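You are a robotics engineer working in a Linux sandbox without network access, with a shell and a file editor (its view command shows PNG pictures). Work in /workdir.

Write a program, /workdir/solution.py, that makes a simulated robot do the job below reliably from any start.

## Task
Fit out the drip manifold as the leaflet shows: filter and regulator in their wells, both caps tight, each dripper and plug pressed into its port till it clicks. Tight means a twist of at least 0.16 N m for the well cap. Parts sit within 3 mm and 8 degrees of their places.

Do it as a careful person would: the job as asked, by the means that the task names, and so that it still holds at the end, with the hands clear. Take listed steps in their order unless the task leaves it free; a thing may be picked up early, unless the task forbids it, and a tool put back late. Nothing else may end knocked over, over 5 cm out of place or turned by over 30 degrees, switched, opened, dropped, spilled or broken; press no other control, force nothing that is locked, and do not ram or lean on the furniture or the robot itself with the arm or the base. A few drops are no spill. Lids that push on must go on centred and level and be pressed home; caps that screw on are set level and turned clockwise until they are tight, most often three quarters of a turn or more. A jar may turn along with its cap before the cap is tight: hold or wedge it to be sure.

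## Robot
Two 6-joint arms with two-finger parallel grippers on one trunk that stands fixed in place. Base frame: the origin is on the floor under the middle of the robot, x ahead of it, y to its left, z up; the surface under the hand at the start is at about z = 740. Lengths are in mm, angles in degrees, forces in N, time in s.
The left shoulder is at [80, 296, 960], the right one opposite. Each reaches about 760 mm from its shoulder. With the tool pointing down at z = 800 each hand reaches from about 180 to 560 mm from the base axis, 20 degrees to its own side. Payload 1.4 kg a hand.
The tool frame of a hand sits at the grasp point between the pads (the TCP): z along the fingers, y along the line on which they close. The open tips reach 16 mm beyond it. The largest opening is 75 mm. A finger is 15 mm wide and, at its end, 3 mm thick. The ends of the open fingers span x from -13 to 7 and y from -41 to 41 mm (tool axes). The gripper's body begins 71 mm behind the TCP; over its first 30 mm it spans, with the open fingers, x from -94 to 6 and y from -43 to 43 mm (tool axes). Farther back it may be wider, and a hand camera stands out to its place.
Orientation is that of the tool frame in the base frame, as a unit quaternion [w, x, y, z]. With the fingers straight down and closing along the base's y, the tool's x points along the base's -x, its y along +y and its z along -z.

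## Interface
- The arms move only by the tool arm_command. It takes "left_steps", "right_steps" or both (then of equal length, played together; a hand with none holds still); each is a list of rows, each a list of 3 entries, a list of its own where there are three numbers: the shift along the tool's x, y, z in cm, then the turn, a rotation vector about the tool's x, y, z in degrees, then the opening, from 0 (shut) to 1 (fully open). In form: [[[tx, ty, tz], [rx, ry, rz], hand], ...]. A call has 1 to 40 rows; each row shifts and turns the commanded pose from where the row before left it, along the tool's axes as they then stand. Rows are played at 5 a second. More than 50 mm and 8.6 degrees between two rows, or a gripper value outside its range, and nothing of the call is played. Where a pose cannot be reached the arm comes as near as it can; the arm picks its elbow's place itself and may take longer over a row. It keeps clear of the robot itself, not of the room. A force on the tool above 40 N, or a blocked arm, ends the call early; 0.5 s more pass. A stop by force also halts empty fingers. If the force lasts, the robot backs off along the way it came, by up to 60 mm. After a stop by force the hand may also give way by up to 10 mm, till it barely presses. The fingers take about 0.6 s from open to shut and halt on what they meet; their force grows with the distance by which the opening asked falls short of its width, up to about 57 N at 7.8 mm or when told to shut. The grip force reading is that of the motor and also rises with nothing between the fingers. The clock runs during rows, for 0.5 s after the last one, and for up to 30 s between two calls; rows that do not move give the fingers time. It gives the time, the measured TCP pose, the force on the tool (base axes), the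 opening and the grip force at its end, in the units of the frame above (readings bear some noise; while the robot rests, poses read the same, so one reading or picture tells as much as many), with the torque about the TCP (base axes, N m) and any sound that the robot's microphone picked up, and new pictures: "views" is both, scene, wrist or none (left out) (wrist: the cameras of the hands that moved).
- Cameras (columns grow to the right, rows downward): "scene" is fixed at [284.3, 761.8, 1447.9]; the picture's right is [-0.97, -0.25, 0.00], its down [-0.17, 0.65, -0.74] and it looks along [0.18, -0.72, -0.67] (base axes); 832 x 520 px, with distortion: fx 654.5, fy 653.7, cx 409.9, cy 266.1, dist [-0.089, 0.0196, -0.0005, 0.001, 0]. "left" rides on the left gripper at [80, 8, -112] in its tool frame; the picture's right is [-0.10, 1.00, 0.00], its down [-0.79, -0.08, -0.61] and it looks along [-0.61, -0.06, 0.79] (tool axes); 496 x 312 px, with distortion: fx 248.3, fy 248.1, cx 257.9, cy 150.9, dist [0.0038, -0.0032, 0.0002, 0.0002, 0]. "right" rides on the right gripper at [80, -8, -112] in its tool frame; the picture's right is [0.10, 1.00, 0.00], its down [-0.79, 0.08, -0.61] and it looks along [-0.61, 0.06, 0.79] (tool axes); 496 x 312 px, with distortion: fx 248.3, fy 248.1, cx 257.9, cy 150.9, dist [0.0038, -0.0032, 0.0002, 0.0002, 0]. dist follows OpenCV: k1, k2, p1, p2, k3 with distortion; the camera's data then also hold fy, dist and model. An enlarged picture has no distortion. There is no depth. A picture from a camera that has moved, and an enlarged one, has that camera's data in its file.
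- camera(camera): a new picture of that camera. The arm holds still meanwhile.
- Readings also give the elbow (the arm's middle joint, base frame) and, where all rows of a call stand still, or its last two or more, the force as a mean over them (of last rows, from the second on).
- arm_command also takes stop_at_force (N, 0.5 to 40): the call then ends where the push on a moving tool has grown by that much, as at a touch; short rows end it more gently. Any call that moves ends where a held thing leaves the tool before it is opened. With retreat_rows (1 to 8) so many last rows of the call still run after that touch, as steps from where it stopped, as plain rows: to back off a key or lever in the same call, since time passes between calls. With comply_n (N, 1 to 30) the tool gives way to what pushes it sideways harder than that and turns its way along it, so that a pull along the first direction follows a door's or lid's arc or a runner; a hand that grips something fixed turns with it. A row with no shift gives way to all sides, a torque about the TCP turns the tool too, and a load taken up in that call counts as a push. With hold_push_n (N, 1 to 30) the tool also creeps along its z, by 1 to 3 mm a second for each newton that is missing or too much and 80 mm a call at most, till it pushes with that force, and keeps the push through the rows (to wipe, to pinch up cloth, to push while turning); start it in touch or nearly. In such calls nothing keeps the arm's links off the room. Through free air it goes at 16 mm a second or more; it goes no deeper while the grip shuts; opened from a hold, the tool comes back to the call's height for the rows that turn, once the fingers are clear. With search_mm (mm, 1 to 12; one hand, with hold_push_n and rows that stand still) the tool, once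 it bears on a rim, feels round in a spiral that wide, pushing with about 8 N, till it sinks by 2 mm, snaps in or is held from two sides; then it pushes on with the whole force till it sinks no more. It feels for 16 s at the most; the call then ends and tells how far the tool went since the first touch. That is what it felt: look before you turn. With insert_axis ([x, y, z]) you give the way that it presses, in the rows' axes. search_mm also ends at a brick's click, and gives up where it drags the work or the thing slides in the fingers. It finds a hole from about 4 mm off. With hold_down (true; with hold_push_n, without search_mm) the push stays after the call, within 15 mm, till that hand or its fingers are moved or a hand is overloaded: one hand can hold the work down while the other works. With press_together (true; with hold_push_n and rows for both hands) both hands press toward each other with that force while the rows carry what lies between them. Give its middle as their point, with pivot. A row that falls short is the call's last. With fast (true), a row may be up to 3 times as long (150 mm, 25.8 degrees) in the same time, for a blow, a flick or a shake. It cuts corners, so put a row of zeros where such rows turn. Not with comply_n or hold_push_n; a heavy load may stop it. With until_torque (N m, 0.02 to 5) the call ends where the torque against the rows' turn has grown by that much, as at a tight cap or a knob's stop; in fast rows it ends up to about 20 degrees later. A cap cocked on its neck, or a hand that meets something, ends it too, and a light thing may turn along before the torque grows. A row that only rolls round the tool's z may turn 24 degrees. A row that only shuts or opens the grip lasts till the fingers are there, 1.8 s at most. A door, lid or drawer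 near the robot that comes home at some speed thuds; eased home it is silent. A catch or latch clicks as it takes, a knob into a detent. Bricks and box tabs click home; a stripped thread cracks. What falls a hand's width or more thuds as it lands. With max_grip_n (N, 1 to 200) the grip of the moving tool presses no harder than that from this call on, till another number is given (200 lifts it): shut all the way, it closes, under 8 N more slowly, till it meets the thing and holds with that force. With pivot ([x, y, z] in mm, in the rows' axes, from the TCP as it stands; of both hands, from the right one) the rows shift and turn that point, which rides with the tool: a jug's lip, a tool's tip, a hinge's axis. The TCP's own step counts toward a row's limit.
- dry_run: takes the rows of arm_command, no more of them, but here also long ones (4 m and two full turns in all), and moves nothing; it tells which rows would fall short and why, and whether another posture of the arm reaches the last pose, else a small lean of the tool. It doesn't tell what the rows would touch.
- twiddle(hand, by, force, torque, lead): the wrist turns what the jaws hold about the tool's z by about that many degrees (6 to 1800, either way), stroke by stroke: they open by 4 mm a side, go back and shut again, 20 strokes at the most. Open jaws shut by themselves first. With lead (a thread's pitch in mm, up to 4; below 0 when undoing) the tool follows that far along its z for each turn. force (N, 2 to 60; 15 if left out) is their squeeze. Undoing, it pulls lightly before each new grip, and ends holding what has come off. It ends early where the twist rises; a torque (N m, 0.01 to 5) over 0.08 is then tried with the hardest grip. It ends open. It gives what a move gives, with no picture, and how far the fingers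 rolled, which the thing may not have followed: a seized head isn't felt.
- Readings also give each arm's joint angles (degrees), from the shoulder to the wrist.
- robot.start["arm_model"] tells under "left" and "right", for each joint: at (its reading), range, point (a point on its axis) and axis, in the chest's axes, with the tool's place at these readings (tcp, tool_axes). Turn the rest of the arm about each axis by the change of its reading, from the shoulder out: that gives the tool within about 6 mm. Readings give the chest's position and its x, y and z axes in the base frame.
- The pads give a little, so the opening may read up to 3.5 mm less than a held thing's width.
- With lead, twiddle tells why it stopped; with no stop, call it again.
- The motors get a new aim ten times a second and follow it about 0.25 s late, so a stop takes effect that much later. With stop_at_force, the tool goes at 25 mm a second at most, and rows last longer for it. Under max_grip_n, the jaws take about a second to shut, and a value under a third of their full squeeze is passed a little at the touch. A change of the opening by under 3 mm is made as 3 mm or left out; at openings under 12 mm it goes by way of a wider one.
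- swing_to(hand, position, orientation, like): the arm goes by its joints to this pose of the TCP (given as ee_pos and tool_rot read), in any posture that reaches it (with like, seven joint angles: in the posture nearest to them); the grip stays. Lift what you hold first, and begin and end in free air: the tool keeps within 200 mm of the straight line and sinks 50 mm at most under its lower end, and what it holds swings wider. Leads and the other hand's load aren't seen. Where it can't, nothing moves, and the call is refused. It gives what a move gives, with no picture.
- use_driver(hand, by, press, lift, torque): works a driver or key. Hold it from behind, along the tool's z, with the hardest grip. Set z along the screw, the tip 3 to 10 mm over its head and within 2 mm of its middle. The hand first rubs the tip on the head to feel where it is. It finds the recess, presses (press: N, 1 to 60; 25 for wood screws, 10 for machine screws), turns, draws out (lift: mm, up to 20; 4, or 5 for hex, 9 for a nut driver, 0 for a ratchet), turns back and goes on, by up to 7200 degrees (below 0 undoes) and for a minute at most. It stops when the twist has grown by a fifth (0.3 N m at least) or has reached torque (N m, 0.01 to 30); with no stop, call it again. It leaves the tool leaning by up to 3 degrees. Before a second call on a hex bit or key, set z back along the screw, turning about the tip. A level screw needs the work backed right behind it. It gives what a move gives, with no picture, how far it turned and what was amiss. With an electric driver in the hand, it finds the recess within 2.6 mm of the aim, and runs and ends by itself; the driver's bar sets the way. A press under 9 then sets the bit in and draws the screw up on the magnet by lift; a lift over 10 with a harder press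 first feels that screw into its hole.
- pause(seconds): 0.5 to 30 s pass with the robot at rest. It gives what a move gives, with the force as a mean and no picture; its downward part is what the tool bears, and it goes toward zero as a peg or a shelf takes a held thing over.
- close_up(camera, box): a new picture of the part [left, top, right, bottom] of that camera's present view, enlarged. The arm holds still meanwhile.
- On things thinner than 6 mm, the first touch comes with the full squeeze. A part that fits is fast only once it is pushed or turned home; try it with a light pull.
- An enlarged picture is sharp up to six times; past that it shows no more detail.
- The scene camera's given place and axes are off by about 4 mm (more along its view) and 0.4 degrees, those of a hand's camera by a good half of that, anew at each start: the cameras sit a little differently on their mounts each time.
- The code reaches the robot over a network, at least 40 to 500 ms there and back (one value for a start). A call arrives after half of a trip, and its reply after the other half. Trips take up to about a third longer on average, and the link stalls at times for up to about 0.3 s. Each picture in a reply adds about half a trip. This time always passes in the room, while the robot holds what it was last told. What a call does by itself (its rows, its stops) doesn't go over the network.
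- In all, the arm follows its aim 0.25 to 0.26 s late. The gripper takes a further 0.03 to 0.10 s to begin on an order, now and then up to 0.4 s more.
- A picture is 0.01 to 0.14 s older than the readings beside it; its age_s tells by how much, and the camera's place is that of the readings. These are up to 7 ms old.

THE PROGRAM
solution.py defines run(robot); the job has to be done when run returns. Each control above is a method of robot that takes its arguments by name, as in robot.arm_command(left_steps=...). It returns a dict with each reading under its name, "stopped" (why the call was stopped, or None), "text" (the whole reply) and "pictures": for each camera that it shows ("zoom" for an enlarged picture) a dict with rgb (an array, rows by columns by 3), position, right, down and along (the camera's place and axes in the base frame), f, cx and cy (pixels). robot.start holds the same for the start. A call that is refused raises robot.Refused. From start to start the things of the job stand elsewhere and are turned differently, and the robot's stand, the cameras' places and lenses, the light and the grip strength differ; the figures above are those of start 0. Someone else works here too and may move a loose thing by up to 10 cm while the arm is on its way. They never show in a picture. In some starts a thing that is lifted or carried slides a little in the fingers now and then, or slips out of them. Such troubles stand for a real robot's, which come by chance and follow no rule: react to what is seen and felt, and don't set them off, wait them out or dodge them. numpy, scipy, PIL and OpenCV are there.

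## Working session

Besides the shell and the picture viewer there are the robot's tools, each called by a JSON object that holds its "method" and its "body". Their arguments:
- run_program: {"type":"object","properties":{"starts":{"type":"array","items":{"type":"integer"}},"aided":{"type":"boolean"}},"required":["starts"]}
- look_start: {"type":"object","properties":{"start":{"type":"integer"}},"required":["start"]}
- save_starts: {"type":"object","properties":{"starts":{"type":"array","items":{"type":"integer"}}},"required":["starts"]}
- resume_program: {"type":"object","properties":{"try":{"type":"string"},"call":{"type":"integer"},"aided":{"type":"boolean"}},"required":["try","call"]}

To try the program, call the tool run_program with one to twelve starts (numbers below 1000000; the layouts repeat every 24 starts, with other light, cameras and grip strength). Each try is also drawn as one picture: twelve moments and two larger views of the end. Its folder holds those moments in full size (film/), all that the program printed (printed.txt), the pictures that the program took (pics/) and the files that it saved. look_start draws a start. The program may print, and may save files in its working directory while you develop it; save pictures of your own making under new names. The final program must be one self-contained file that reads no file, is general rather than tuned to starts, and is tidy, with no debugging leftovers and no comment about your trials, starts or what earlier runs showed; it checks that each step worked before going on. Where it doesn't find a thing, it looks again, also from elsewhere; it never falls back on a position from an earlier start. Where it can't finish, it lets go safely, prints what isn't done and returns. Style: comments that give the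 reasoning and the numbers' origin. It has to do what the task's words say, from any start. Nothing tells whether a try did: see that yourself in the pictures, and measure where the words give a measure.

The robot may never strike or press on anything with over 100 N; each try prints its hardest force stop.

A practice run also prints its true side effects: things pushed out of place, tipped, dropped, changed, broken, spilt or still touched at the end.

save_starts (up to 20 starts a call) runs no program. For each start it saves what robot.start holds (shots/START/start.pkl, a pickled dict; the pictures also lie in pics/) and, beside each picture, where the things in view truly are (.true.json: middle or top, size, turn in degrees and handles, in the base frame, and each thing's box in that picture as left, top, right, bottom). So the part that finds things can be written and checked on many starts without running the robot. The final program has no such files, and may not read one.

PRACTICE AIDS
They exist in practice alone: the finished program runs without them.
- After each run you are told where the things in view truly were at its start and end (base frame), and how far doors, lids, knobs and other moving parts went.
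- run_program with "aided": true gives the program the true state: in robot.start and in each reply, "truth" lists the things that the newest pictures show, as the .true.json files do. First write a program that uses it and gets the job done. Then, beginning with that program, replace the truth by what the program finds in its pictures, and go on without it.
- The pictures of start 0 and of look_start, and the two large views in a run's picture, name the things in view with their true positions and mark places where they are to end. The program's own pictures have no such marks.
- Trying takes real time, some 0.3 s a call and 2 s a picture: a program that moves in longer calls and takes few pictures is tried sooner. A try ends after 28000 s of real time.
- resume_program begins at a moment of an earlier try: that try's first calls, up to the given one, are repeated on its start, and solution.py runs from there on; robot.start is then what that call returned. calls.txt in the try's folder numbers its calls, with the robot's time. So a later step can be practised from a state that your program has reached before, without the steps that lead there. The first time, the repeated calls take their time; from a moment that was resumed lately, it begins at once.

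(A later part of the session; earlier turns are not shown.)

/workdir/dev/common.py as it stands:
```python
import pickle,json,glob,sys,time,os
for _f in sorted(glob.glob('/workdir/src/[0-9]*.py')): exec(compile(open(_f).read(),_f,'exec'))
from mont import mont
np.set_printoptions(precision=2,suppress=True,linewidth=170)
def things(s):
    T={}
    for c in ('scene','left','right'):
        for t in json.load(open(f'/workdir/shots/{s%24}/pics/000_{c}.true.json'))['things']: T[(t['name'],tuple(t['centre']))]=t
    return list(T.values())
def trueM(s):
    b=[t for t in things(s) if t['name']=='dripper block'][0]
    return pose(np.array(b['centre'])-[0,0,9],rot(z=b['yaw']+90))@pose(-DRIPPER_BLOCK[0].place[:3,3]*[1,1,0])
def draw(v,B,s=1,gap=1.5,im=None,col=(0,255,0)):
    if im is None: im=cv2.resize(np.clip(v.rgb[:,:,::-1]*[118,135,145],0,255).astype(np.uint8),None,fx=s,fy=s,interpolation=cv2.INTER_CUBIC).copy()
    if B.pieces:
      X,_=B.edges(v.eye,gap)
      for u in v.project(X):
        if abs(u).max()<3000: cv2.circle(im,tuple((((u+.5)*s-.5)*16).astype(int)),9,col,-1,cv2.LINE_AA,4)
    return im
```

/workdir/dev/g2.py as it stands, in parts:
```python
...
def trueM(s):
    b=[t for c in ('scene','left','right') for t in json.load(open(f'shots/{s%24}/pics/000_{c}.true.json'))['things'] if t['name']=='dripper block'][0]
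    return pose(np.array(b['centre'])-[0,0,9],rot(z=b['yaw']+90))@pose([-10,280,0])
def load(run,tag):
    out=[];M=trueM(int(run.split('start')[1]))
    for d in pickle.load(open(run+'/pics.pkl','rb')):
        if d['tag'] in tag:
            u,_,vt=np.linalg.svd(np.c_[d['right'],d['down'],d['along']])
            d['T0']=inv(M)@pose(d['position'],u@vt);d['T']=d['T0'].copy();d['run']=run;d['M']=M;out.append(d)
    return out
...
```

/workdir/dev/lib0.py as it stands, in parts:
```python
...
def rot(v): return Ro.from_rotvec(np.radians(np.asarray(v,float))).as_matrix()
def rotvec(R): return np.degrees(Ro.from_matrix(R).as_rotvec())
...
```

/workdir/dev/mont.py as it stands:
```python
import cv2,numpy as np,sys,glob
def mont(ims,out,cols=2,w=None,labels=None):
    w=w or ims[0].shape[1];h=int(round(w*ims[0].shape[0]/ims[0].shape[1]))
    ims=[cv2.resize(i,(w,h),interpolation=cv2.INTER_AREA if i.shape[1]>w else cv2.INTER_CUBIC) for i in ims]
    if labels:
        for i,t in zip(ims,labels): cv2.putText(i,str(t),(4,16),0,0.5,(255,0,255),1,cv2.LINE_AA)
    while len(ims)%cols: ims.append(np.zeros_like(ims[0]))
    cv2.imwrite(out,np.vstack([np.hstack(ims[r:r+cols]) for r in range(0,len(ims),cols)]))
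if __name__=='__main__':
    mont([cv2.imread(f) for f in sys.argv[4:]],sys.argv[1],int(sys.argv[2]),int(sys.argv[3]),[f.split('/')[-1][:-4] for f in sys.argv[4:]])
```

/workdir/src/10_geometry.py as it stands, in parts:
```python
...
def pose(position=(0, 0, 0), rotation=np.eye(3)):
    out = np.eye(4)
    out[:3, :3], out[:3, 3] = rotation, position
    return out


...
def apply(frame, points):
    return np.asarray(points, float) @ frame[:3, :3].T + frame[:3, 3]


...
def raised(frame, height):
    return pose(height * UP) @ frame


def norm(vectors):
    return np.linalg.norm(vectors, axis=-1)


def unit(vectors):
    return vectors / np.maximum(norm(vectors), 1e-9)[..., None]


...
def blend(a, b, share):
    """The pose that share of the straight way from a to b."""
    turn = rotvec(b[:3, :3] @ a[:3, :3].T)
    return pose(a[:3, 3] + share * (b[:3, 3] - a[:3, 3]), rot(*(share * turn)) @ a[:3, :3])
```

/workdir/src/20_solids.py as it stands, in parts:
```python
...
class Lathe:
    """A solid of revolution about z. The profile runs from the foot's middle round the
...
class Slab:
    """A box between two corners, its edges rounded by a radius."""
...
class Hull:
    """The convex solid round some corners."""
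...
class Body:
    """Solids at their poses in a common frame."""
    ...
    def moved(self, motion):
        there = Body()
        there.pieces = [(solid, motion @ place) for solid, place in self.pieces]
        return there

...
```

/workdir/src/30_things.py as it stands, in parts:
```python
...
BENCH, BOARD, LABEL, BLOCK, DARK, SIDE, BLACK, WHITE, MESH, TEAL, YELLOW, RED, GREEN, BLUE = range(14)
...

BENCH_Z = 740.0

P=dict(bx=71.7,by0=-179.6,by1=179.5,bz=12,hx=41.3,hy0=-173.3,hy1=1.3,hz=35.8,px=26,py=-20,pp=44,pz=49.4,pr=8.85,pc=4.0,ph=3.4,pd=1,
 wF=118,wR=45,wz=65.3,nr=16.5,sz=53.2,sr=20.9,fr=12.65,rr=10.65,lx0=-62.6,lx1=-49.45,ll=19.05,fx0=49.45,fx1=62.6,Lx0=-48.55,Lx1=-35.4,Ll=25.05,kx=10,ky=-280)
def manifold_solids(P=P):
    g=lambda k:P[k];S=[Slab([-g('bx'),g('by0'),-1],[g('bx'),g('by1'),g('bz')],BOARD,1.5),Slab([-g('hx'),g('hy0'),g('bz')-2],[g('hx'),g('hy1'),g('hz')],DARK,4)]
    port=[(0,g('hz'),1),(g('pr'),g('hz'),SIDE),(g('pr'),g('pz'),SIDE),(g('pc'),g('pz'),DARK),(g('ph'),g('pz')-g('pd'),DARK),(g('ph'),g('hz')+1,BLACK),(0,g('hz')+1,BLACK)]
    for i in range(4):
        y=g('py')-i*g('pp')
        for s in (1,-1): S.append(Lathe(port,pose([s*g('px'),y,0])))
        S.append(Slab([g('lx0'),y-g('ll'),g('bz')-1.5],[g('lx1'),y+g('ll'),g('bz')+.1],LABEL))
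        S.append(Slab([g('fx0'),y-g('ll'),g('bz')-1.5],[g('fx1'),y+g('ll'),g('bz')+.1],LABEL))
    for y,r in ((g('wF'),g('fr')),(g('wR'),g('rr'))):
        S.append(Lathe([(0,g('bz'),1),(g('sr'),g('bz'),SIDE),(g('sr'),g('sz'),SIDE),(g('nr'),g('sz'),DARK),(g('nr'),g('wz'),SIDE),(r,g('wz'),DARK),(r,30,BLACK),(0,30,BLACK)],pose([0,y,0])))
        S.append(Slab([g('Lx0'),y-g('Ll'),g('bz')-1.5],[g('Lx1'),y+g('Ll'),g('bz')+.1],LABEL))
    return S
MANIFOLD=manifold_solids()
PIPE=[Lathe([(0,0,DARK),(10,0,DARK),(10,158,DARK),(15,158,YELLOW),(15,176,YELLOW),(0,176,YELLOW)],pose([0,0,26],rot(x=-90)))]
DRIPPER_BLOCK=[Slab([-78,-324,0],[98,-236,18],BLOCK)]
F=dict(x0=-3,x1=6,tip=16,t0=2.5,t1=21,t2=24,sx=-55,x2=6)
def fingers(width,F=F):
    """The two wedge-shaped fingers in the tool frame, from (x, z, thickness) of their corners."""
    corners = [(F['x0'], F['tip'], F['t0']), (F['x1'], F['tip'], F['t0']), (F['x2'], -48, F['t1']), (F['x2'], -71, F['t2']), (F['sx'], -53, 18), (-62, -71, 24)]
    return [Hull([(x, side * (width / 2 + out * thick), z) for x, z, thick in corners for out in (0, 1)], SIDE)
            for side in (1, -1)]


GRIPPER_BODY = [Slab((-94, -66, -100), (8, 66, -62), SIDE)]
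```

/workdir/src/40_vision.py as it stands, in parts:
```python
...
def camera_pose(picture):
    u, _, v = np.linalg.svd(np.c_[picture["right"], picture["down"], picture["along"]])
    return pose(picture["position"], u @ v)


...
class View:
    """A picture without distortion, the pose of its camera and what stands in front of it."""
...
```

```bash
cd /workdir && python - <<'E'
s=open('src/30_things.py').read()
s=s[:s.index('BENCH_Z = 740.0')]
s+='''BENCH_Z = 740.0


class Kind:
    """A kind of part. Its frame has the origin at its foot and z up when it is fitted.
    The fingers take it on the round band between two heights."""

    def __init__(self, name, paint, profile, band, tilts):
        self.name, self.paint, self.solid, self.band = name, paint, Lathe(profile), band
        self.radius, self.height = self.solid.r.max(), self.solid.z.max()
        self.middle = UP * self.height / 2
        self.tilts = tilts          # of its axis from upright, in the ways it can rest

    def at(self, place):
        return Body([self.solid], place)

    def resting(self, spot, yaw, tilt):
        """Its pose on a level surface, with its middle over a spot of that surface."""
        sin, cos = np.sin(np.radians(tilt)), np.cos(np.radians(tilt))
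        height = (self.solid.r * sin - (self.solid.z - self.height / 2) * cos).max()
        return pose(spot + height * UP, rot(z=yaw) @ rot(y=tilt)) @ pose(-self.middle)


def painted(paint, *corners):
    return [(radius, height, paint) for radius, height in corners]


BARB = (0, 0), (1.9, 0), (3.1, 2), (3.1, 4), (2.5, 4), (2.5, 10)


def dripper(colour, paint):
    profile = (painted(BLACK, *BARB, (11, 10), (11, 14))
               + painted(paint, (11, 23), (9, 25), (2.5, 25), (2.5, 27.6), (3.1, 28), (2, 31), (0, 31)))
    return Kind(colour + " dripper", paint, profile, (10, 23), (90, 49, 134))


RED_DRIPPER, GREEN_DRIPPER, BLUE_DRIPPER = dripper("red", RED), dripper("green", GREEN), dripper("blue", BLUE)
PLUG = Kind("plug", WHITE, painted(WHITE, *BARB, (9.3, 10), (9.3, 23.8), (8, 25), (0, 25)), (10, 24), (90, 54, 180))
FILTER = Kind("filter", WHITE, painted(WHITE, (0, 0), (12, 0), (12, 4), (11.4, 4)) + painted(MESH, (11.4, 41))
              + painted(WHITE, (12, 41), (12, 55), (0, 55)), (0, 55), (0, 90, 180))
REGULATOR = Kind("regulator", TEAL, painted(TEAL, (0, 0), (10, 0), (10, 5), (8.5, 8), (8.5, 28), (10, 31), (10, 55),
                                            (0, 55)), (31, 55), (0, 90, 180))
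CAP = Kind("cap", YELLOW, painted(YELLOW, (0, 29), (18, 29), (18, 0), (21.3, 0), (21.3, 31), (20.5, 32), (0, 32)),
           (0, 31), (0, 90, 180))

# The manifold's frame lies on the bench under the middle of its board, with y toward the inlet.
BOARD_TOP, BODY_TOP, PORT_TOP, SHOULDER_TOP, WELL_TOP = 12.0, 35.8, 49.4, 53.2, 65.3
FILTER_WELL, REGULATOR_WELL = (0, 118), (0, 45)
NEAR_PORTS, FAR_PORTS = ([(x, -20 - 44 * i) for i in range(4)] for x in (-26, 26))


def manifold_solids():
    def label(x, y, length):
        return Slab((x - 6.6, y - length / 2, BOARD_TOP - 1.5), (x + 6.6, y + length / 2, BOARD_TOP + 0.1), LABEL)

    solids = [Slab((-71.7, -179.5, -1), (71.7, 179.5, BOARD_TOP), BOARD, 1.5),
              Slab((-41.3, -173.3, BOARD_TOP - 2), (41.3, 1.3, BODY_TOP), DARK, 4)]
    for x, y in NEAR_PORTS + FAR_PORTS:
        port = (painted(SIDE, (0, BODY_TOP), (8.85, BODY_TOP), (8.85, PORT_TOP))
                + painted(DARK, (4, PORT_TOP), (3.4, PORT_TOP - 1)) + painted(BLACK, (3.4, 37), (0, 37)))
        solids += [Lathe(port, pose((x, y, 0))), label(56 * np.sign(x), y, 38.1)]
    for (x, y), bore in ((FILTER_WELL, 12.65), (REGULATOR_WELL, 10.65)):
        well = (painted(SIDE, (0, BOARD_TOP), (20.9, BOARD_TOP), (20.9, SHOULDER_TOP))
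                + [(16.5, SHOULDER_TOP, DARK), (16.5, WELL_TOP, SIDE), (bore, WELL_TOP, DARK)]
                + painted(BLACK, (bore, 25), (0, 25)))
        solids += [Lathe(well, pose((x, y, 0))), label(-42, y, 50.1)]
    return solids


MANIFOLD = manifold_solids()
# The feed pipe and its brass inlet are known less exactly, so they are not used for measuring.
PIPE = [Lathe(painted(paint, (0, start), (radius, start), (radius, end), (0, end)), pose((0, 0, 26), rot(x=-90)))
        for paint, radius, start, end in ((DARK, 10, 0, 158), (YELLOW, 15, 158, 176))]
DRIPPER_BLOCK = [Slab((-88, -44, 0), (88, 44, 18), BLOCK)]
'''
open('src/30_things.py','w').write(s)
s=open('dev/common.py').read()
s=s.replace("pose(-DRIPPER_BLOCK[0].place[:3,3]*[1,1,0])","pose([-10,280,0])")
open('dev/common.py','w').write(s)
E
cat > src/50_kinematics.py <<'E'
# --------------------------------------------------------------------------------------
# The robot's build, from its arm model and from pictures. The six joints are counted as:
# yaw (anticlockwise from ahead), shoulder, elbow, wrist pitch, wrist swing (0 in the arm's
# plane) and roll.
# --------------------------------------------------------------------------------------

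OUTWARD = {"left": 1, "right": -1}
LINKS = np.array([(0, 0, 0), (20, 0, 0), (0, 0, 264), (-60, 0, 245), (0, 0, 74), (0, 0, 0)], float)
AXES = np.array([(0, 0, 1), (0, 1, 0), (0, 1, 0), (0, 1, 0), (-1, 0, 0), (0, 0, 1)], float)
WRIST_TO_TOOL = np.array([44.0, 0.0, 166.3])
# A few degrees inside the joints' ranges. The elbow stays 14 degrees short of straight,
# where the force readings would go wild, and the arm stays ahead of the shoulders.
LOWEST, HIGHEST = np.array([(-100, -70, 28, -85, -85, -116), (100, 110, 168, 87, 85, 116)], float)


def shoulder(side):
    return np.array([60.0, 300.0 * OUTWARD[side], 960.0])


def forward(side, joints):
    """The poses of the six links and of the tool."""
    frames = [pose(shoulder(side))]
    for link, axis, turn in zip(LINKS, AXES, joints):
        frames.append(frames[-1] @ pose(link, rot(*(axis * turn))))
    return np.array(frames[1:] + [frames[-1] @ pose(WRIST_TO_TOOL)])


def inverse(side, tools):
    """The joint angles for one tool pose or many, elbow up; NaN where it is out of reach."""
    x, y, z, position = np.moveaxis(tools[..., :3, :], -1, 0)
    wrist = position - tools[..., :3, :3] @ WRIST_TO_TOOL - shoulder(side)
    ahead = unit(wrist * [1, 1, 0])
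    pitch = np.arctan2(-(z * ahead).sum(-1), -z[..., 2])
    swing = np.arcsin(np.clip((z * np.cross(UP, ahead)).sum(-1), -1, 1))
    unrolled = np.sin(pitch)[..., None] * UP - np.cos(pitch)[..., None] * ahead
    roll = np.arctan2(-(y * unrolled).sum(-1), (x * unrolled).sum(-1))
    _, offset, upper, fore, last, _ = norm(LINKS)
    out, up = norm(wrist[..., :2]) - offset + last * np.sin(pitch), wrist[..., 2] + last * np.cos(pitch)
    span = np.hypot(out, up)
    with np.errstate(invalid="ignore"):
        lean = np.arctan2(out, up) - np.arccos((upper ** 2 + span ** 2 - fore ** 2) / (2 * upper * span))
        bend = np.arccos((span ** 2 - upper ** 2 - fore ** 2) / (2 * upper * fore))
    elbow = bend - np.arctan2(LINKS[3, 0], LINKS[3, 2])
    return np.degrees(np.stack([np.arctan2(wrist[..., 1], wrist[..., 0]), lean, elbow,
                                np.pi + pitch - lean - elbow, swing, roll], -1))


def jacobian(side, joints):
    """The tool's shift (mm) and turn (degrees) for one degree of each joint."""
    frames = forward(side, joints)
    axes = np.einsum("nij,nj->ni", frames[:6, :3, :3], AXES)
    return np.c_[np.radians(np.cross(axes, frames[6, :3, 3] - frames[:6, :3, 3])), axes].T


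# Cross-sections of a finger: z, then x from and to on its pad, then x and height of its back.
FINGER = np.array([(14, -3.8, 6.6, 7.7, 2.4), (0, -16.1, 6.7, 5.6, 6.1), (-30, -35, 4, 9, 12.2),
                   (-48, -51.8, 6, 6.8, 22.6), (-71, -62, 6, 6, 25)])


def finger_corners(width):
    """By finger, section and corner, in the tool frame."""
    one = np.array([[(low, 0, z), (high, 0, z), (back, thick, z), (low, 0.7 * thick, z)]
                    for z, low, high, back, thick in FINGER]) + (0, width / 2, 0)
    return np.array([one, one * [1, -1, 1]])


def fingers(width, pieces=4):
    return Body([Hull(finger[i:i + 2].reshape(-1, 3), SIDE) for finger in finger_corners(width) for i in range(pieces)])


GRIPPER_RAIL = Body([Slab((-94, -66, -100), (8, 66, -62), SIDE)])
STAND = Body([Slab((-200, -455, 840), (162, 455, 896), DARK)])


E
cat > src/55_arm.py <<'E'
# --------------------------------------------------------------------------------------
# An arm. Its joints are springs with dry friction, and their readings are a little off.
# --------------------------------------------------------------------------------------

class Setback(Exception):
    """A step didn't work out; it may when it is tried afresh."""


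STIFFNESS = np.radians([80, 80, 80, 10, 10, 10])        # N m a degree, from pressing on the bench
FRICTION = np.array([0.4, 1.3, 1.2, 0.95, 0.95, 0.9])   # degrees by which a joint trails its command
PLAY = np.array([0.25, 0.1, 0.1, 0.1, 0.1, 0.1])        # degrees by which a link trails its reading
MASSES = np.array([0.0, 0.65, 1.15, 0.7, 0.6, 0.4, 0.3])    # kg, lumped at the joints and the tool
SAG = np.array([0.0, 0.07, 0.07, 0.2, 0.0, 0.0])        # degrees that a link bends for each N m of weight


class Arm:
    """Joint angles and poses are the true ones unless they are called read or aimed."""

    def __init__(self, robot, side):
        self.robot, self.side = robot, side
        self.offsets, self.sag, self.slack = np.zeros(6), SAG, np.zeros(6)
        self.lags = np.array([-FRICTION, FRICTION])     # aim minus reading, going down and going up
        self.rising = np.ones(6, int)
        self._take(robot.start)
        self.aim, self.opening = self.tool, self.width
        self.mount = inv(self.tool) @ camera_pose(robot.start["pictures"][side])
        self.bench_colour = None

    def _take(self, reply):
        self.reply, self.width = reply, reply[self.side + "_width"]
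        yaw, lean, _, elbow, pitch, swing, roll = reply[self.side + "_joint angles"]
        sign = OUTWARD[self.side]
        read = np.array([-sign * yaw, lean, elbow, pitch, sign * (swing - 90), -sign * roll])
        # The angles come in tenths of a degree; the position reading is finer and sharpens them.
        slopes = jacobian(self.side, read)[:3]
        miss = reply[self.side + "_ee_pos"] - forward(self.side, read)[6, :3, 3]
        self.read = read + slopes.T @ np.linalg.solve(slopes @ slopes.T + 8 * np.eye(3), miss)

    def misreading(self, joints):
        """True angles minus read ones: a fixed offset, and the links' bending under their weight."""
        frames = forward(self.side, joints)
        levers = frames[None, :, :3, 3] - frames[:6, None, :3, 3]
        moments = np.cross(np.einsum("jk,jkx->jx", np.triu(np.tile(MASSES, (6, 1))), levers), -9.81e-3 * UP)
        return self.offsets + self.sag * np.einsum("ni,nij,nj->n", moments, frames[:6, :3, :3], AXES)

    @property
    def joints(self):
        return self.read + self.misreading(self.read) - self.slack

    @property
    def tool(self):
        return forward(self.side, self.joints)[6]

    def solve(self, tools):
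        """The joint angles for tool poses, and the degrees they have to spare (below 0: none)."""
        joints = inverse(self.side, tools)
        read = joints - self.offsets
        return joints, np.nan_to_num(np.minimum(read - LOWEST, HIGHEST - read).min(-1), nan=-90.0)

    def _rows_to(self, aim):
        """Rows from the present aim to a new one, each within 50 mm and 8.6 degrees."""
        start, whole = self.aim, inv(self.aim) @ aim
        count = int(max(norm(whole[:3, 3]) / 48, norm(rotvec(whole)) / 8.4)) + 1
        rows = []
        for i in range(count):
            goal = blend(start, aim, (i + 1) / count)
            step, self.aim = inv(self.aim) @ goal, goal
            rows.append([(step[:3, 3] / 10).tolist(), rotvec(step).tolist(), float(np.clip(self.opening / 75, 0, 1))])
        return rows

    def _play(self, rows, **options):
        for first in range(0, len(rows), 40):
            self._take(self.robot.arm_command(**{self.side + "_steps": rows[first:first + 40]}, **options))
            if self.reply["stopped"] or "out of reach" in self.reply["text"]:
                reason = self.reply["stopped"] or "out of reach"
                self.aim = forward(self.side, self.read)[6]
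                raise Setback(f"the {self.side} arm stopped: {reason}")

    def follow(self, path, push=None, fine=0.04):
        """Go through joint angles, one a row, each joint aimed ahead by what it trails.
        With a push (N, downward) the springs are wound up to give that force at the end."""
        before, was_rising, rows = self.read, self.rising, []
        last = self.joints
        for i, joints in enumerate(path):
            moves = abs(joints - last) > fine
            rising = np.where(moves, joints > last, self.rising)
            ahead = self.lags[rising, range(6)] - self.misreading(joints)
            if i == 0 and (rising != self.rising).any():
                rows += self._rows_to(forward(self.side, self.read + self.lags[rising, range(6)])[6])
            self.rising, last = rising, np.where(moves, joints, last)
            aimed = last + ahead + PLAY * (2 * rising - 1)
            if push is not None:
                aimed -= push[i] * np.degrees(jacobian(self.side, joints)[2]) / 1000 / STIFFNESS
            rows += self._rows_to(forward(self.side, aimed)[6])
        try:
            self._play(rows + self._rows_to(self.aim))
        finally:
            self.slack = np.clip(self.slack + self.read - before, -PLAY, PLAY)
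        if push is None:
            self._learn_lags(before)

    def _learn_lags(self, before):
        """In free air, what a joint now trails is its lag in the direction that it went."""
        surprise = inverse(self.side, self.aim) - self.read - self.lags[self.rising, range(6)]
        self.lags[self.rising, range(6)] += surprise
        # After a long way the change is one of weight, and holds for the other direction too.
        if abs(self.read - before).max() > 20:
            self.lags[1 - self.rising, range(6)] = self.lags[self.rising, range(6)] - 2 * FRICTION * (2 * self.rising - 1)

    def straight(self, goal, step=20.0):
        """The joint angles along the straight way to a pose, at most `step` mm or half as many degrees apart."""
        start = self.tool
        whole = inv(start) @ goal
        count = int(max(norm(whole[:3, 3]), 2.5 * norm(rotvec(whole))) / step) + 1
        path, spare = self.solve(np.array([blend(start, goal, (i + 1) / count) for i in range(count)]))
        if spare.min() < -2:
            raise Setback(f"the {self.side} arm can't reach there")
        return path

    def move(self, goal, step=20.0):
        self.follow(self.straight(goal, step))

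    def settle(self, goal, within=0.5):
        """Correct till the tool is that near to the goal."""
        for _ in range(7):
            miss = inv(self.tool) @ goal
            if norm(miss[:3, 3]) < within and norm(rotvec(miss)) < 1.5 * within:
                return
            self.move(goal, 8.0)

    def set_fingers(self, width, force=200):
        self.opening = width
        self._play(self._rows_to(self.aim) * 2, max_grip_n=force)

    def look(self, points=None):
        """A sharp picture of the hand camera's whole view, or of the part round some points."""
        picture = close_up(self.robot, self.side, self.tool @ self.mount, points)
        cover = (fingers(self.width) + GRIPPER_RAIL).moved(inv(self.mount))
        return View(picture, self.tool @ self.mount, self.bench_colour, cover)


def close_up(robot, camera, place, points):
    lens = robot.start["pictures"][camera]
    size = np.array(lens["rgb"].shape[1::-1])
    low, span = np.zeros(2), size
    if points is not None:
        local = apply(inv(place), points)
        pixels = (lens["cx"], lens["cy"]) + lens["f"] * local[:, :2] / np.maximum(local[:, 2:], 1.0)
        pixels = np.clip(pixels, 0, size)
        span = size * np.clip((np.ptp(pixels, axis=0) / size).max(), 1 / 5, 1)
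        low = np.clip((pixels.min(0) + pixels.max(0) - span) / 2, 0, size - span)
    return robot.close_up(camera=camera, box=[int(edge) for edge in np.r_[low, low + span]])["pictures"]["zoom"]


E
cat > dev/build.py <<'E'
import sys,glob
s=''.join(open(f).read() for f in sorted(glob.glob('/workdir/src/[0-9]*.py')))
for f in sys.argv[1:]: s+='\n'+open('/workdir/dev/'+f+'.py').read()
open('/workdir/solution.py','w').write(s.rstrip()+'\n')
compile(s,'solution.py','exec');print(len(s.splitlines()),'lines')
E
cat > dev/x0.py <<'E'
import sys,pickle
np.set_printoptions(precision=2,suppress=True,linewidth=190)
def quiet(): sys.stdout=open('out.txt','w',buffering=1)
def extra(r): return [x for x in r['text'].split('\n') if not x.startswith(('left_','right_','chest','time')) and 'joints allow' not in x]
DOWN=np.diag([-1.,1,-1])
def toolR(az,tilt=0,roll=0): return rot(z=az)@rot(y=-tilt)@DOWN@rot(z=roll)
def jgo(a,q,speed=6):
    if np.ndim(q)==2:
        q,sp=a.solve(q);assert sp>-1,(q,sp)
    q0=a.joints;n=int(abs(q-q0).max()/speed*1.3)+2
    a.follow([q0+(q-q0)*(1-np.cos(np.pi*(i+1)/n))/2 for i in range(n)])
def park(a): jgo(a,np.array([85*OUTWARD[a.side],-5,105,70,0,0.]))
E
cat > dev/x1.py <<'E'
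def run(robot):
    quiet()
    A={h:Arm(robot,h) for h in OUTWARD}
    for a in A.values():park(a)
    pics=[robot.close_up(camera='scene',box=b)['pictures']['zoom'] for b in ([0,0,832,520],)]
    pickle.dump(pics,open('pics.pkl','wb'))
    rng=np.random.default_rng(1)
    for a in A.values():
      for az,tilt,roll in ((0,15,0),(20,55,0),(70,15,0),(80,-35,0)):
        T=pose(shoulder(a.side)+[400,-OUTWARD[a.side]*100,-100],toolR(az,tilt,roll))
        if a.solve(T)[1]<3: continue
        jgo(a,raised(T,30));print('---',a.side,az,tilt,'err',a.tool[:3,3]-T[:3,3]-30*UP,a.read)
        for d in ([0,0,0],[1,0,0],[0,-1,0],[-.7,.7,0],[0,0,-10],[0,0,10],[0,0,-30]):
            T=pose(d)@T;print('d',d)
            for i in range(4):
                b=a.read;a.move(T,8);e=a.tool[:3,3]-T[:3,3]
                print('  e',e,'qe',a.joints-a.solve(T)[0],'mv',a.read-b,'lag',inverse(a.side,a.aim)-a.read)
                if norm(e)<.4:break
      park(a)
    print(a.reply['time'])
E
python dev/build.py x0 x1 && cd dev && python -c "
from common import *
import lib0
q=np.array([20,30,80,40,25,50.]);print(forward('left',q)[6],lib0.frames('left',q)[:2],inverse('left',forward('left',q)[6]))
class R: start=pickle.load(open('../shots/0/start.pkl','rb'))
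a=Arm(R,'left');print(a.read,a.misreading(q),a.tool)
"
```

```text
808 lines
[[ -0.91   0.3    0.28 479.85]
 [  0.41   0.73   0.55 560.11]
 [ -0.04   0.62  -0.78 964.8 ]
 [  0.     0.     0.     1.  ]] (array([479.85, 560.11, 964.8 ]), array([[-0.91,  0.3 ,  0.28],
       [ 0.41,  0.73,  0.55],
       [-0.04,  0.62, -0.78]])) [20. 30. 80. 40. 25. 50.]
[-12.25   8.89  84.47  86.38   0.77 -11.81] [0.   0.67 0.39 0.12 0.   0.  ] [[  -1.      0.01   -0.01  318.83]
 [   0.01    1.      0.01  236.9 ]
 [   0.01    0.01   -1.   1022.75]
 [   0.      0.      0.      1.  ]]
```

{"method": "run_program", "body": {"starts": [0,12], "aided": true}}

```text
start 0: the program ran to its end; ended at 291 s after 194 calls; force stops 0; side effects: none; picture: runs/008_start0/film.png
truly, at the start (base frame, mm): mesh filter middle [575.0, 145.0, 767.0], turned -97.0 degrees; pressure regulator middle [356.0, 163.0, 767.0], turned 32.0 degrees; well cap middle [468.0, 322.0, 756.0], turned -89.0 degrees; well cap middle [294.0, 281.0, 756.0], turned -178.0 degrees; red dripper middle [347.0, 9.0, 751.0], turned -76.0 degrees; blue dripper middle [361.0, 77.0, 751.0], turned 53.0 degrees; blanking plug middle [398.0, -41.0, 749.0], turned -164.0 degrees; green dripper middle [349.0, -55.0, 751.0], turned 92.0 degrees; green dripper middle [640.0, -232.0, 751.0], turned 83.0 degrees; blanking plug middle [534.0, -101.0, 749.0], turned 73.0 degrees; red dripper middle [543.0, -279.0, 751.0], turned 90.0 degrees; blue dripper middle [623.0, -17.0, 751.0], turned -165.0 degrees; dripper block middle [490.0, -180.0, 749.0], turned -90.0 degrees
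truly, at the end (base frame, mm): mesh filter middle [575.0, 145.0, 767.0], turned -97.0 degrees; pressure regulator middle [356.0, 163.0, 767.0], turned 32.0 degrees; well cap middle [468.0, 322.0, 756.0], turned -89.0 degrees; well cap middle [294.0, 281.0, 756.0], turned -178.0 degrees; red dripper middle [347.0, 9.0, 751.0], turned -76.0 degrees; blue dripper middle [361.0, 77.0, 751.0], turned 53.0 degrees; blanking plug middle [398.0, -41.0, 749.0], turned -164.0 degrees; green dripper middle [349.0, -55.0, 751.0], turned 92.0 degrees; green dripper middle [640.0, -232.0, 751.0], turned 83.0 degrees; blanking plug middle [534.0, -101.0, 749.0], turned 73.0 degrees; red dripper middle [543.0, -279.0, 751.0], turned 90.0 degrees; blue dripper middle [623.0, -17.0, 751.0], turned -165.0 degrees

start 12: the program ran to its end; ended at 280 s after 197 calls; force stops 0; side effects: none; picture: runs/008_start12/film.png
truly, at the start (base frame, mm): mesh filter middle [587.0, 178.0, 767.0], turned 151.0 degrees; pressure regulator middle [520.0, 363.0, 767.0], turned -157.0 degrees; well cap middle [358.0, 40.0, 756.0], turned -18.0 degrees; well cap middle [496.0, 304.0, 756.0], turned -56.0 degrees; red dripper middle [326.0, -126.0, 751.0], turned 77.0 degrees; blue dripper middle [345.0, -200.0, 751.0], turned 89.0 degrees; blanking plug middle [622.0, 81.0, 749.0], turned 5.0 degrees; green dripper middle [339.0, -72.0, 751.0], turned -117.0 degrees; green dripper middle [444.0, -283.0, 751.0], turned -5.0 degrees; blanking plug middle [517.0, -313.0, 749.0], turned -148.0 degrees; red dripper middle [651.0, -130.0, 751.0], turned -55.0 degrees; blue dripper middle [619.0, -199.0, 751.0], turned 32.0 degrees; dripper block middle [490.0, -180.0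, 749.0], turned -90.0 degrees
truly, at the end (base frame, mm): mesh filter middle [587.0, 178.0, 767.0], turned 151.0 degrees; pressure regulator middle [520.0, 363.0, 767.0], turned -157.0 degrees; well cap middle [358.0, 40.0, 756.0], turned -18.0 degrees; well cap middle [496.0, 304.0, 756.0], turned -56.0 degrees; red dripper middle [326.0, -126.0, 751.0], turned 77.0 degrees; blue dripper middle [345.0, -200.0, 751.0], turned 89.0 degrees; blanking plug middle [622.0, 81.0, 749.0], turned 5.0 degrees; green dripper middle [339.0, -72.0, 751.0], turned -117.0 degrees; green dripper middle [444.0, -283.0, 751.0], turned -5.0 degrees; blanking plug middle [517.0, -313.0, 749.0], turned -148.0 degrees; red dripper middle [651.0, -130.0, 751.0], turned -55.0 degrees; blue dripper middle [619.0, -199.0, 751.0], turned 32.0 degrees
```

```bash
cd /workdir && sed -n 1,62p runs/008_start0/out.txt | tr -s ' '; grep -c '^d' runs/008*/out.txt; grep -c '^  e' runs/008*/out.txt
```

```text
--- left 0 15 err [ 2.53 -0.21 3.79] [-14.52 28.28 86.86 48.67 4.49 -14.1 ]
d [0, 0, 0]
 e [-2.25 0.58 -2.12] qe [ 0.1 0.03 0.43 -0.06 -0.31 0.29] mv [ 0.81 1.98 5.58 -6.47 -1.29 0.9 ] lag [ 0.26 1.61 1.13 -1.02 -0.64 0.62]
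 e [-1.44 -0.29 -1.37] qe [-0.1 0.03 0.26 -0.06 -0. 0.09] mv [-0.69 -0.07 -0.37 0.18 0.5 -0.4 ] lag [-0.34 1.68 -1.1 0.9 0.96 -0.98]
 e [ 0.06 -0.69 0.43] qe [-0.1 0.27 -0.56 0.59 0.09 -0.31] mv [ 0.39 0.31 -0.82 0.67 0.1 -0.4 ] lag [ 0.47 1.44 -0.54 0.31 0.86 -0.67]
 e [-0.38 1.16 -1.89] qe [ 0.14 0.27 0. 0.05 0.09 -0.3 ] mv [ 0.34 -0.2 0.76 -0.74 -0.18 0.21] lag [ 0.33 -1.23 1.13 -1.06 -0.75 0.92]
d [1, 0, 0]
 e [-1.17 0.15 -1.11] qe [-0.02 -0.04 0.32 -0.14 0.01 -0.04] mv [-0.62 -0.11 -0.08 -0.07 -0.11 0.3 ] lag [-0.32 -1.19 -0.98 0.66 -0.76 0.96]
 e [-1.28 -0.07 -1.11] qe [-0.08 -0.04 0.32 -0.14 0.01 0.27] mv [-0.07 0.09 -0.12 0.09 0.01 0.3 ] lag [-0.26 1.59 -1.29 0.91 -0.77 0.65]
 e [ 1.27 -0.74 1.53] qe [-0.08 -0.04 -0.28 0.05 0. 0.26] mv [ 0.35 0.08 -0.61 0.3 -0.02 -0.21] lag [ 0.57 1.65 -1. 0.87 -0.77 -0.94]
 e [ 0.45 1.58 -0.26] qe [ 0.3 -0.04 0.13 -0.17 -0.18 -0.04] mv [ 0.54 -0.02 0.62 -0.42 -0.18 -0.3 ] lag [ 0.26 1.7 1. -0.89 -0.58 -0.9 ]
d [0, -1, 0]
 e [-0.11 0.54 0.37] qe [ 0.02 0.09 -0.25 0.36 0.18 -0.21] mv [-0.92 0.23 -0.67 0.78 0.59 -0.3 ] lag [-0.28 1.61 -0.75 0.51 0.68 -0.69]
 e [-0.27 0.3 0.32] qe [ 0.02 0.09 -0.24 0.36 0.06 -0.11] mv [ 0.06 -0.19 0.21 -0.19 -0.32 0.3 ] lag [-0.33 -1.29 1.24 -1.25 -0.64 0.76]
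 e [0.61 0.04 0.29] qe [ 0.02 0.09 -0.21 0.1 -0.03 0.19] mv [ 0.02 -0.01 0.03 -0.27 -0.09 0.3 ] lag [-0.41 -1.39 1.46 -1.34 -0.61 0.57]
 e [ 0.33 -0.26 -0.29] qe [-0.01 -0. 0.09 -0.2 -0.03 -0.01] mv [-0.1 -0.09 0.3 -0.31 -0. -0.4 ] lag [-0.38 -1.38 1.37 -1.13 -0.61 -0.68]
d [-0.7, 0.7, 0]
 e [-0.2 -0.24 -0.01] qe [ 0.02 -0.08 0.12 -0.1 -0.12 -0.08] mv [ 0.6 -0.25 0.32 0.19 -0.1 0.1 ] lag [ 0.25 -1.31 1.25 0.62 -0.51 0.75]
d [0, 0, -10]
 e [-0.84 0.07 0.35] qe [ 0.02 -0.18 0.2 -0.01 -0.12 0.12] mv [-0. 0.85 1.3 -2.08 0.2 0.3 ] lag [ 0.25 1.79 1.05 -1.12 0.8 0.63]
 e [-1.16 0.16 -1.04] qe [ 0.02 0.02 0.2 -0.01 -0.09 0.03] mv [-0.03 0.21 -0.2 -0.01 0.03 -0.29] lag [ 0.28 1.76 -0.95 -1.11 0.89 -0.71]
 e [ 0.99 -0.38 0.18] qe [ 0.02 0.11 -0.21 -0.01 -0.09 0.03] mv [-0.02 0.08 -0.41 0. -0.01 -0. ] lag [ 0.34 1.68 -0.73 -1.11 0.99 -0.71]
 e [1.79 0.28 1.15] qe [ 0.03 -0.07 -0.15 -0.16 0.19 -0.08] mv [ 0.07 -0.37 0.26 -0.15 0.29 -0.11] lag [ 0.32 -1.25 1.2 -0.95 0.81 -0.6 ]
d [0, 0, 10]
 e [0.52 0.38 1.2 ] qe [ 0.07 -0.34 0.27 -0.32 0. 0.03] mv [ 0.04 -1.03 -1. 2.01 -0.39 0.3 ] lag [ 0.29 -0.92 -1. 0.96 -0.51 0.61]
 e [-0.83 0.34 0.57] qe [ 0.07 -0.06 -0.05 0.3 -0.13 0.03] mv [-0.37 0.47 -0.32 0.63 -0.13 -0.01] lag [-0.58 1.74 -0.95 0.66 -0.38 0.61]
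 e [-1.64 -0.25 -0.19] qe [-0.08 -0.06 0.13 0.22 -0.02 0.03] mv [-0.28 -0.06 0.38 -0.29 0.31 0. ] lag [-0.5 1.87 1.08 -1.17 0.83 0.61]
 e [ 0.43 -0.12 -0.77] qe [-0.08 0.33 -0.34 0.22 0.2 0.03] mv [ 0.34 0.45 -0.67 0. 0.22 0. ] lag [ 0.53 1.54 -0.6 -1.38 0.61 0.61]
d [0, 0, -30]
 e [2.31 1.82 1.94] qe [ 0.22 -0.08 -0.33 0.09 0.18 0.22] mv [ 0.47 2.08 3.59 -6. -0.21 0.2 ] lag [ 0.31 1.62 1.42 -1.46 -0.57 0.42]
 e [ 0.42 -1.33 0.05] qe [-0.26 -0.08 0.14 -0.34 0.18 0.22] mv [-0.99 -0.09 0.47 -0.43 0.01 -0.2 ] lag [-0.24 1.79 1.29 -1.12 -0.76 -0.83]
 e [-0.33 -0.57 -0.44] qe [ 0. -0.01 0.14 -0.15 -0.22 0.02] mv [ 0.76 0.16 -0.13 0.39 -0.41 -0.2 ] lag [ 0.31 1.8 -0.8 0.81 -0.53 -0.85]
 e [-0.78 -0.53 -0.48] qe [ 0. -0.01 0.14 -0.04 -0.22 -0.08] mv [ 0. -0.02 0. 0.11 0.2 -0.1 ] lag [ 0.31 1.82 -1. 0.85 0.83 -0.75]
--- left 20 55 err [-0.9 1.46 -0.49] [-25. 9.74 128.61 -4.58 35.12 -29.79]
d [0, 0, 0]
 e [-1.45 0.95 -2.56] qe [-0.02 0.32 -0.15 0.63 0.2 -0.25] mv [-0.28 5.29 2.51 -6.91 0.58 -0.4 ] lag [-0.48 1.57 1.23 -1.88 1.02 -0.65]
 e [-0.66 0.74 -1.59] qe [-0.04 0.17 0.4 -0.69 0.19 0.35] mv [-0.02 -0.35 0.55 -1.32 -0.2 0.8 ] lag [-0.46 -0.88 0.83 -1.19 -0.87 0.56]
 e [ 3.03 -1.71 3.01] qe [-0.04 -0.03 -0.3 -0.49 -0.01 0.14] mv [ 0.48 -0.21 -0.91 0.4 -0.21 -0.4 ] lag [ 0.37 -0.85 -1.01 1.15 -0.86 -0.79]
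 e [ 1.48 -0.69 1.77] qe [ 0.11 -0.15 -0.17 -0.07 -0.31 0.05] mv [ 0.18 -0.11 0.34 0.42 -0.3 -0.1 ] lag [ 0.26 -0.73 1.01 1.22 -0.56 -0.84]
d [1, 0, 0]
 e [-0.91 0.15 -0.17] qe [ 0.04 -0.13 -0.01 0.43 -0.17 -0.12] mv [ 0. 0.37 -0.26 0.52 0.29 -0.1 ] lag [ 0.25 1.71 -0.99 0.79 1.19 -0.74]
 e [-0.33 0.5 -0. ] qe [ 0.1 -0.07 -0.12 0.43 -0.14 -0.01] mv [ 0.06 0.07 -0.11 -0.2 0.03 0.31] lag [ 0.2 1.78 -0.88 -1.62 1.34 0.57]
 e [ 1.28 1. -0.48] qe [ 0.03 0.32 0.11 -0.8 0.46 0.08] mv [-0.57 0.38 0.44 -1.23 0.61 0.1 ] lag [-0.49 1.46 0.9 -0.82 0.88 0.47]
 e [-0.26 0.38 0.86] qe [-0.06 -0.16 0.12 -0.07 0.23 0.08] mv [-0.09 -0.68 -0.05 0.92 -0.43 -0.2 ] lag [-0.4 -0.57 -1.14 0.87 -0.79 -0.82]
d [0, -1, 0]
 e [ 1.84 -0.77 2.19] qe [ 0. -0.05 -0.41 0.19 0.02 0.02] mv [-0.1 0.39 -0.81 0.4 -0.1 -0.2 ] lag [-0.4 1.51 -0.71 0.68 -0.81 -0.83]
 e [-1.55 0.37 -1.3 ] qe [-0.05 -0.05 0.39 -0.21 0.02 -0.08] mv [-0.05 -0. 1.01 -0.6 0.02 -0.1 ] lag [-0.35 1.56 0.51 -0.61 -0.83 -0.74]
 e [-1.62 -0.44 -1.58] qe [-0.05 -0.05 0.39 -0.21 -0.27 -0.08] mv [ 0.45 0. -0.06 0.02 -0.31 0.2 ] lag [ 0.29 1.62 -1.24 1.07 -0.54 0.55]
 e [ 0.49 -1.43 0.46] qe [-0.05 -0.04 -0.04 -0.12 -0.27 -0.08] mv [ 0.04 0.01 -0.56 0.26 0.1 -0. ] lag [ 0.34 1.65 -1.2 1.2 1.24 0.63]
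d [-0.7, 0.7, 0]
 e [ 0.04 -0. 0.5 ] qe [-0.02 -0.03 -0.2 0.37 0.08 -0.03] mv [ 0.09 -0.36 0.28 0.4 0.41 0.1 ] lag [ 0.37 -0.54 0.71 0.81 1.16 0.66]
 e [-0.04 0.42 0.34] qe [ 0.02 -0.03 -0.14 0.3 0.08 0.08] mv [ 0.04 0.03 0.06 -0.27 -0.08 0.11] lag [ 0.33 -0.57 0.85 -0.9 -0.74 0.55]
 e [0.36 0.24 0.44] qe [ 0.02 -0.03 0.05 -0.2 0.08 0.08] mv [-0.01 0. 0.19 -0.51 -0.1 -0.1 ] lag [ 0.33 -0.6 0.8 -0.7 -0.83 -0.91]
 e [ 1.81 -0.44 1.87] qe [ 0.02 -0.03 -0.21 -0.2 0.08 0.07] mv [ 0. -0.01 -0.46 0.07 -0.01 -0.1 ] lag [ 0.34 -0.63 -0.98 1.15 -0.92 -0.98]
d [0, 0, -10]
 e [-1.08 0.22 -2.07] qe [ 0.09 0.16 -0.06 0.45 -0.31 -0.23] mv [ 0.08 2.07 1.12 -1.88 -0.39 -0.3 ] lag [ 0.26 1.49 0.87 -1.15 -0.61 -0.75]
 e [-1.39 1.51 -1.67] qe [-0.04 0.16 0.13 0.15 0.46 -0.23] mv [-0.64 -0.15 0.2 -0.31 0.97 0.19] lag [-0.31 -0.84 0.74 -1.29 0.7 0.79]
 e [ 0.97 -0.41 1.4 ] qe [-0.03 -0.07 -0.14 -0.04 0.07 0.17] mv [ 0.51 -0.28 -0.48 -0.19 -0.6 0.4 ] lag [ 0.29 -0.77 -0.83 -1.24 -0.68 0.62]
 e [0.22 0.02 0.66] qe [ 0.01 -0.07 -0.14 0.25 -0.01 0.07] mv [ 0.05 0.07 0.09 0.5 -0.08 -0.3 ] lag [ 0.25 1.69 1. 0.9 -0.67 -0.82]
d [0, 0, 10]
 e [-1. 0.59 0.13] qe [ 0.1 -0.29 0.34 -0.11 -0.22 -0.03] mv [ 0.08 -1.99 -0.38 2.11 -0.21 -0.1 ] lag [ 0.16 -0.48 -1.17 1.01 -0.46 -0.8 ]
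 e [-1.6 0.86 -1.89] qe [ 0.1 -0. 0.32 -0.02 -0.22 -0.03] mv [-0.41 0.49 -0.02 0.09 0.1 0.1 ] lag [-0.5 1.69 -1.48 1.04 1.02 -0.89]
runs/008_start0/out.txt:49
runs/008_start12/out.txt:49
runs/008_start0/out.txt:182
runs/008_start12/out.txt:185
```

```bash
cd /workdir && cat > dev/x2.py <<'E'
def run(robot):
    quiet()
    A={h:Arm(robot,h) for h in OUTWARD}
    for a in A.values():park(a)
    a=A['left']
    for tilt in (15,55):
      T=pose(shoulder(a.side)+[420,-150,-100],toolR(-20,tilt,0));jgo(a,raised(T,30));a.move(T,8)
      for j in range(5):
        c=a.read.copy();a._play(a._rows_to(forward(a.side,c)[6]));r0=a.read.copy()
        for s in (1,-1):
            out=[];c[j]=a.read[j]+s*FRICTION[j]*.4
            for i in range(26):
                c[j]+=s*.1;a._play(a._rows_to(forward(a.side,c)[6]));out.append((c[j]-r0[j],a.read[j]-r0[j]))
            out=np.array(out);print(tilt,'j',j+1,s,'\n mv ',np.round(np.diff(out[:,1],prepend=out[0,1])*100).astype(int),'\n lag',np.round((out[:,0]-out[:,1])*100).astype(int))
E
python dev/build.py x0 x2
```

```text
802 lines
```

{"method": "run_program", "body": {"starts": [0], "aided": true}}

```text
start 0: the program ran to its end; ended at 469 s after 536 calls; force stops 0; side effects: none; picture: runs/009_start0/film.png
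truly, at the start (base frame, mm): mesh filter middle [575.0, 145.0, 767.0], turned -97.0 degrees; pressure regulator middle [356.0, 163.0, 767.0], turned 32.0 degrees; well cap middle [468.0, 322.0, 756.0], turned -89.0 degrees; well cap middle [294.0, 281.0, 756.0], turned -178.0 degrees; red dripper middle [347.0, 9.0, 751.0], turned -76.0 degrees; blue dripper middle [361.0, 77.0, 751.0], turned 53.0 degrees; blanking plug middle [398.0, -41.0, 749.0], turned -164.0 degrees; green dripper middle [349.0, -55.0, 751.0], turned 92.0 degrees; green dripper middle [640.0, -232.0, 751.0], turned 83.0 degrees; blanking plug middle [534.0, -101.0, 749.0], turned 73.0 degrees; red dripper middle [543.0, -279.0, 751.0], turned 90.0 degrees; blue dripper middle [623.0, -17.0, 751.0], turned -165.0 degrees; dripper block middle [490.0, -180.0, 749.0], turned -90.0 degrees
truly, at the end (base frame, mm): mesh filter middle [575.0, 145.0, 767.0], turned -97.0 degrees; pressure regulator middle [356.0, 163.0, 767.0], turned 32.0 degrees; well cap middle [468.0, 322.0, 756.0], turned -89.0 degrees; well cap middle [294.0, 281.0, 756.0], turned -178.0 degrees; red dripper middle [347.0, 9.0, 751.0], turned -76.0 degrees; blue dripper middle [361.0, 77.0, 751.0], turned 53.0 degrees; blanking plug middle [398.0, -41.0, 749.0], turned -164.0 degrees; green dripper middle [349.0, -55.0, 751.0], turned 92.0 degrees; green dripper middle [640.0, -232.0, 751.0], turned 83.0 degrees; blanking plug middle [534.0, -101.0, 749.0], turned 73.0 degrees; red dripper middle [543.0, -279.0, 751.0], turned 90.0 degrees; blue dripper middle [623.0, -17.0, 751.0], turned -165.0 degrees; leaflet middle [778.0, 176.0, 873.0], turned -90.0 degrees; dripper block middle [490.0, -180.0, 749.0], turned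 -90.0 degrees
```

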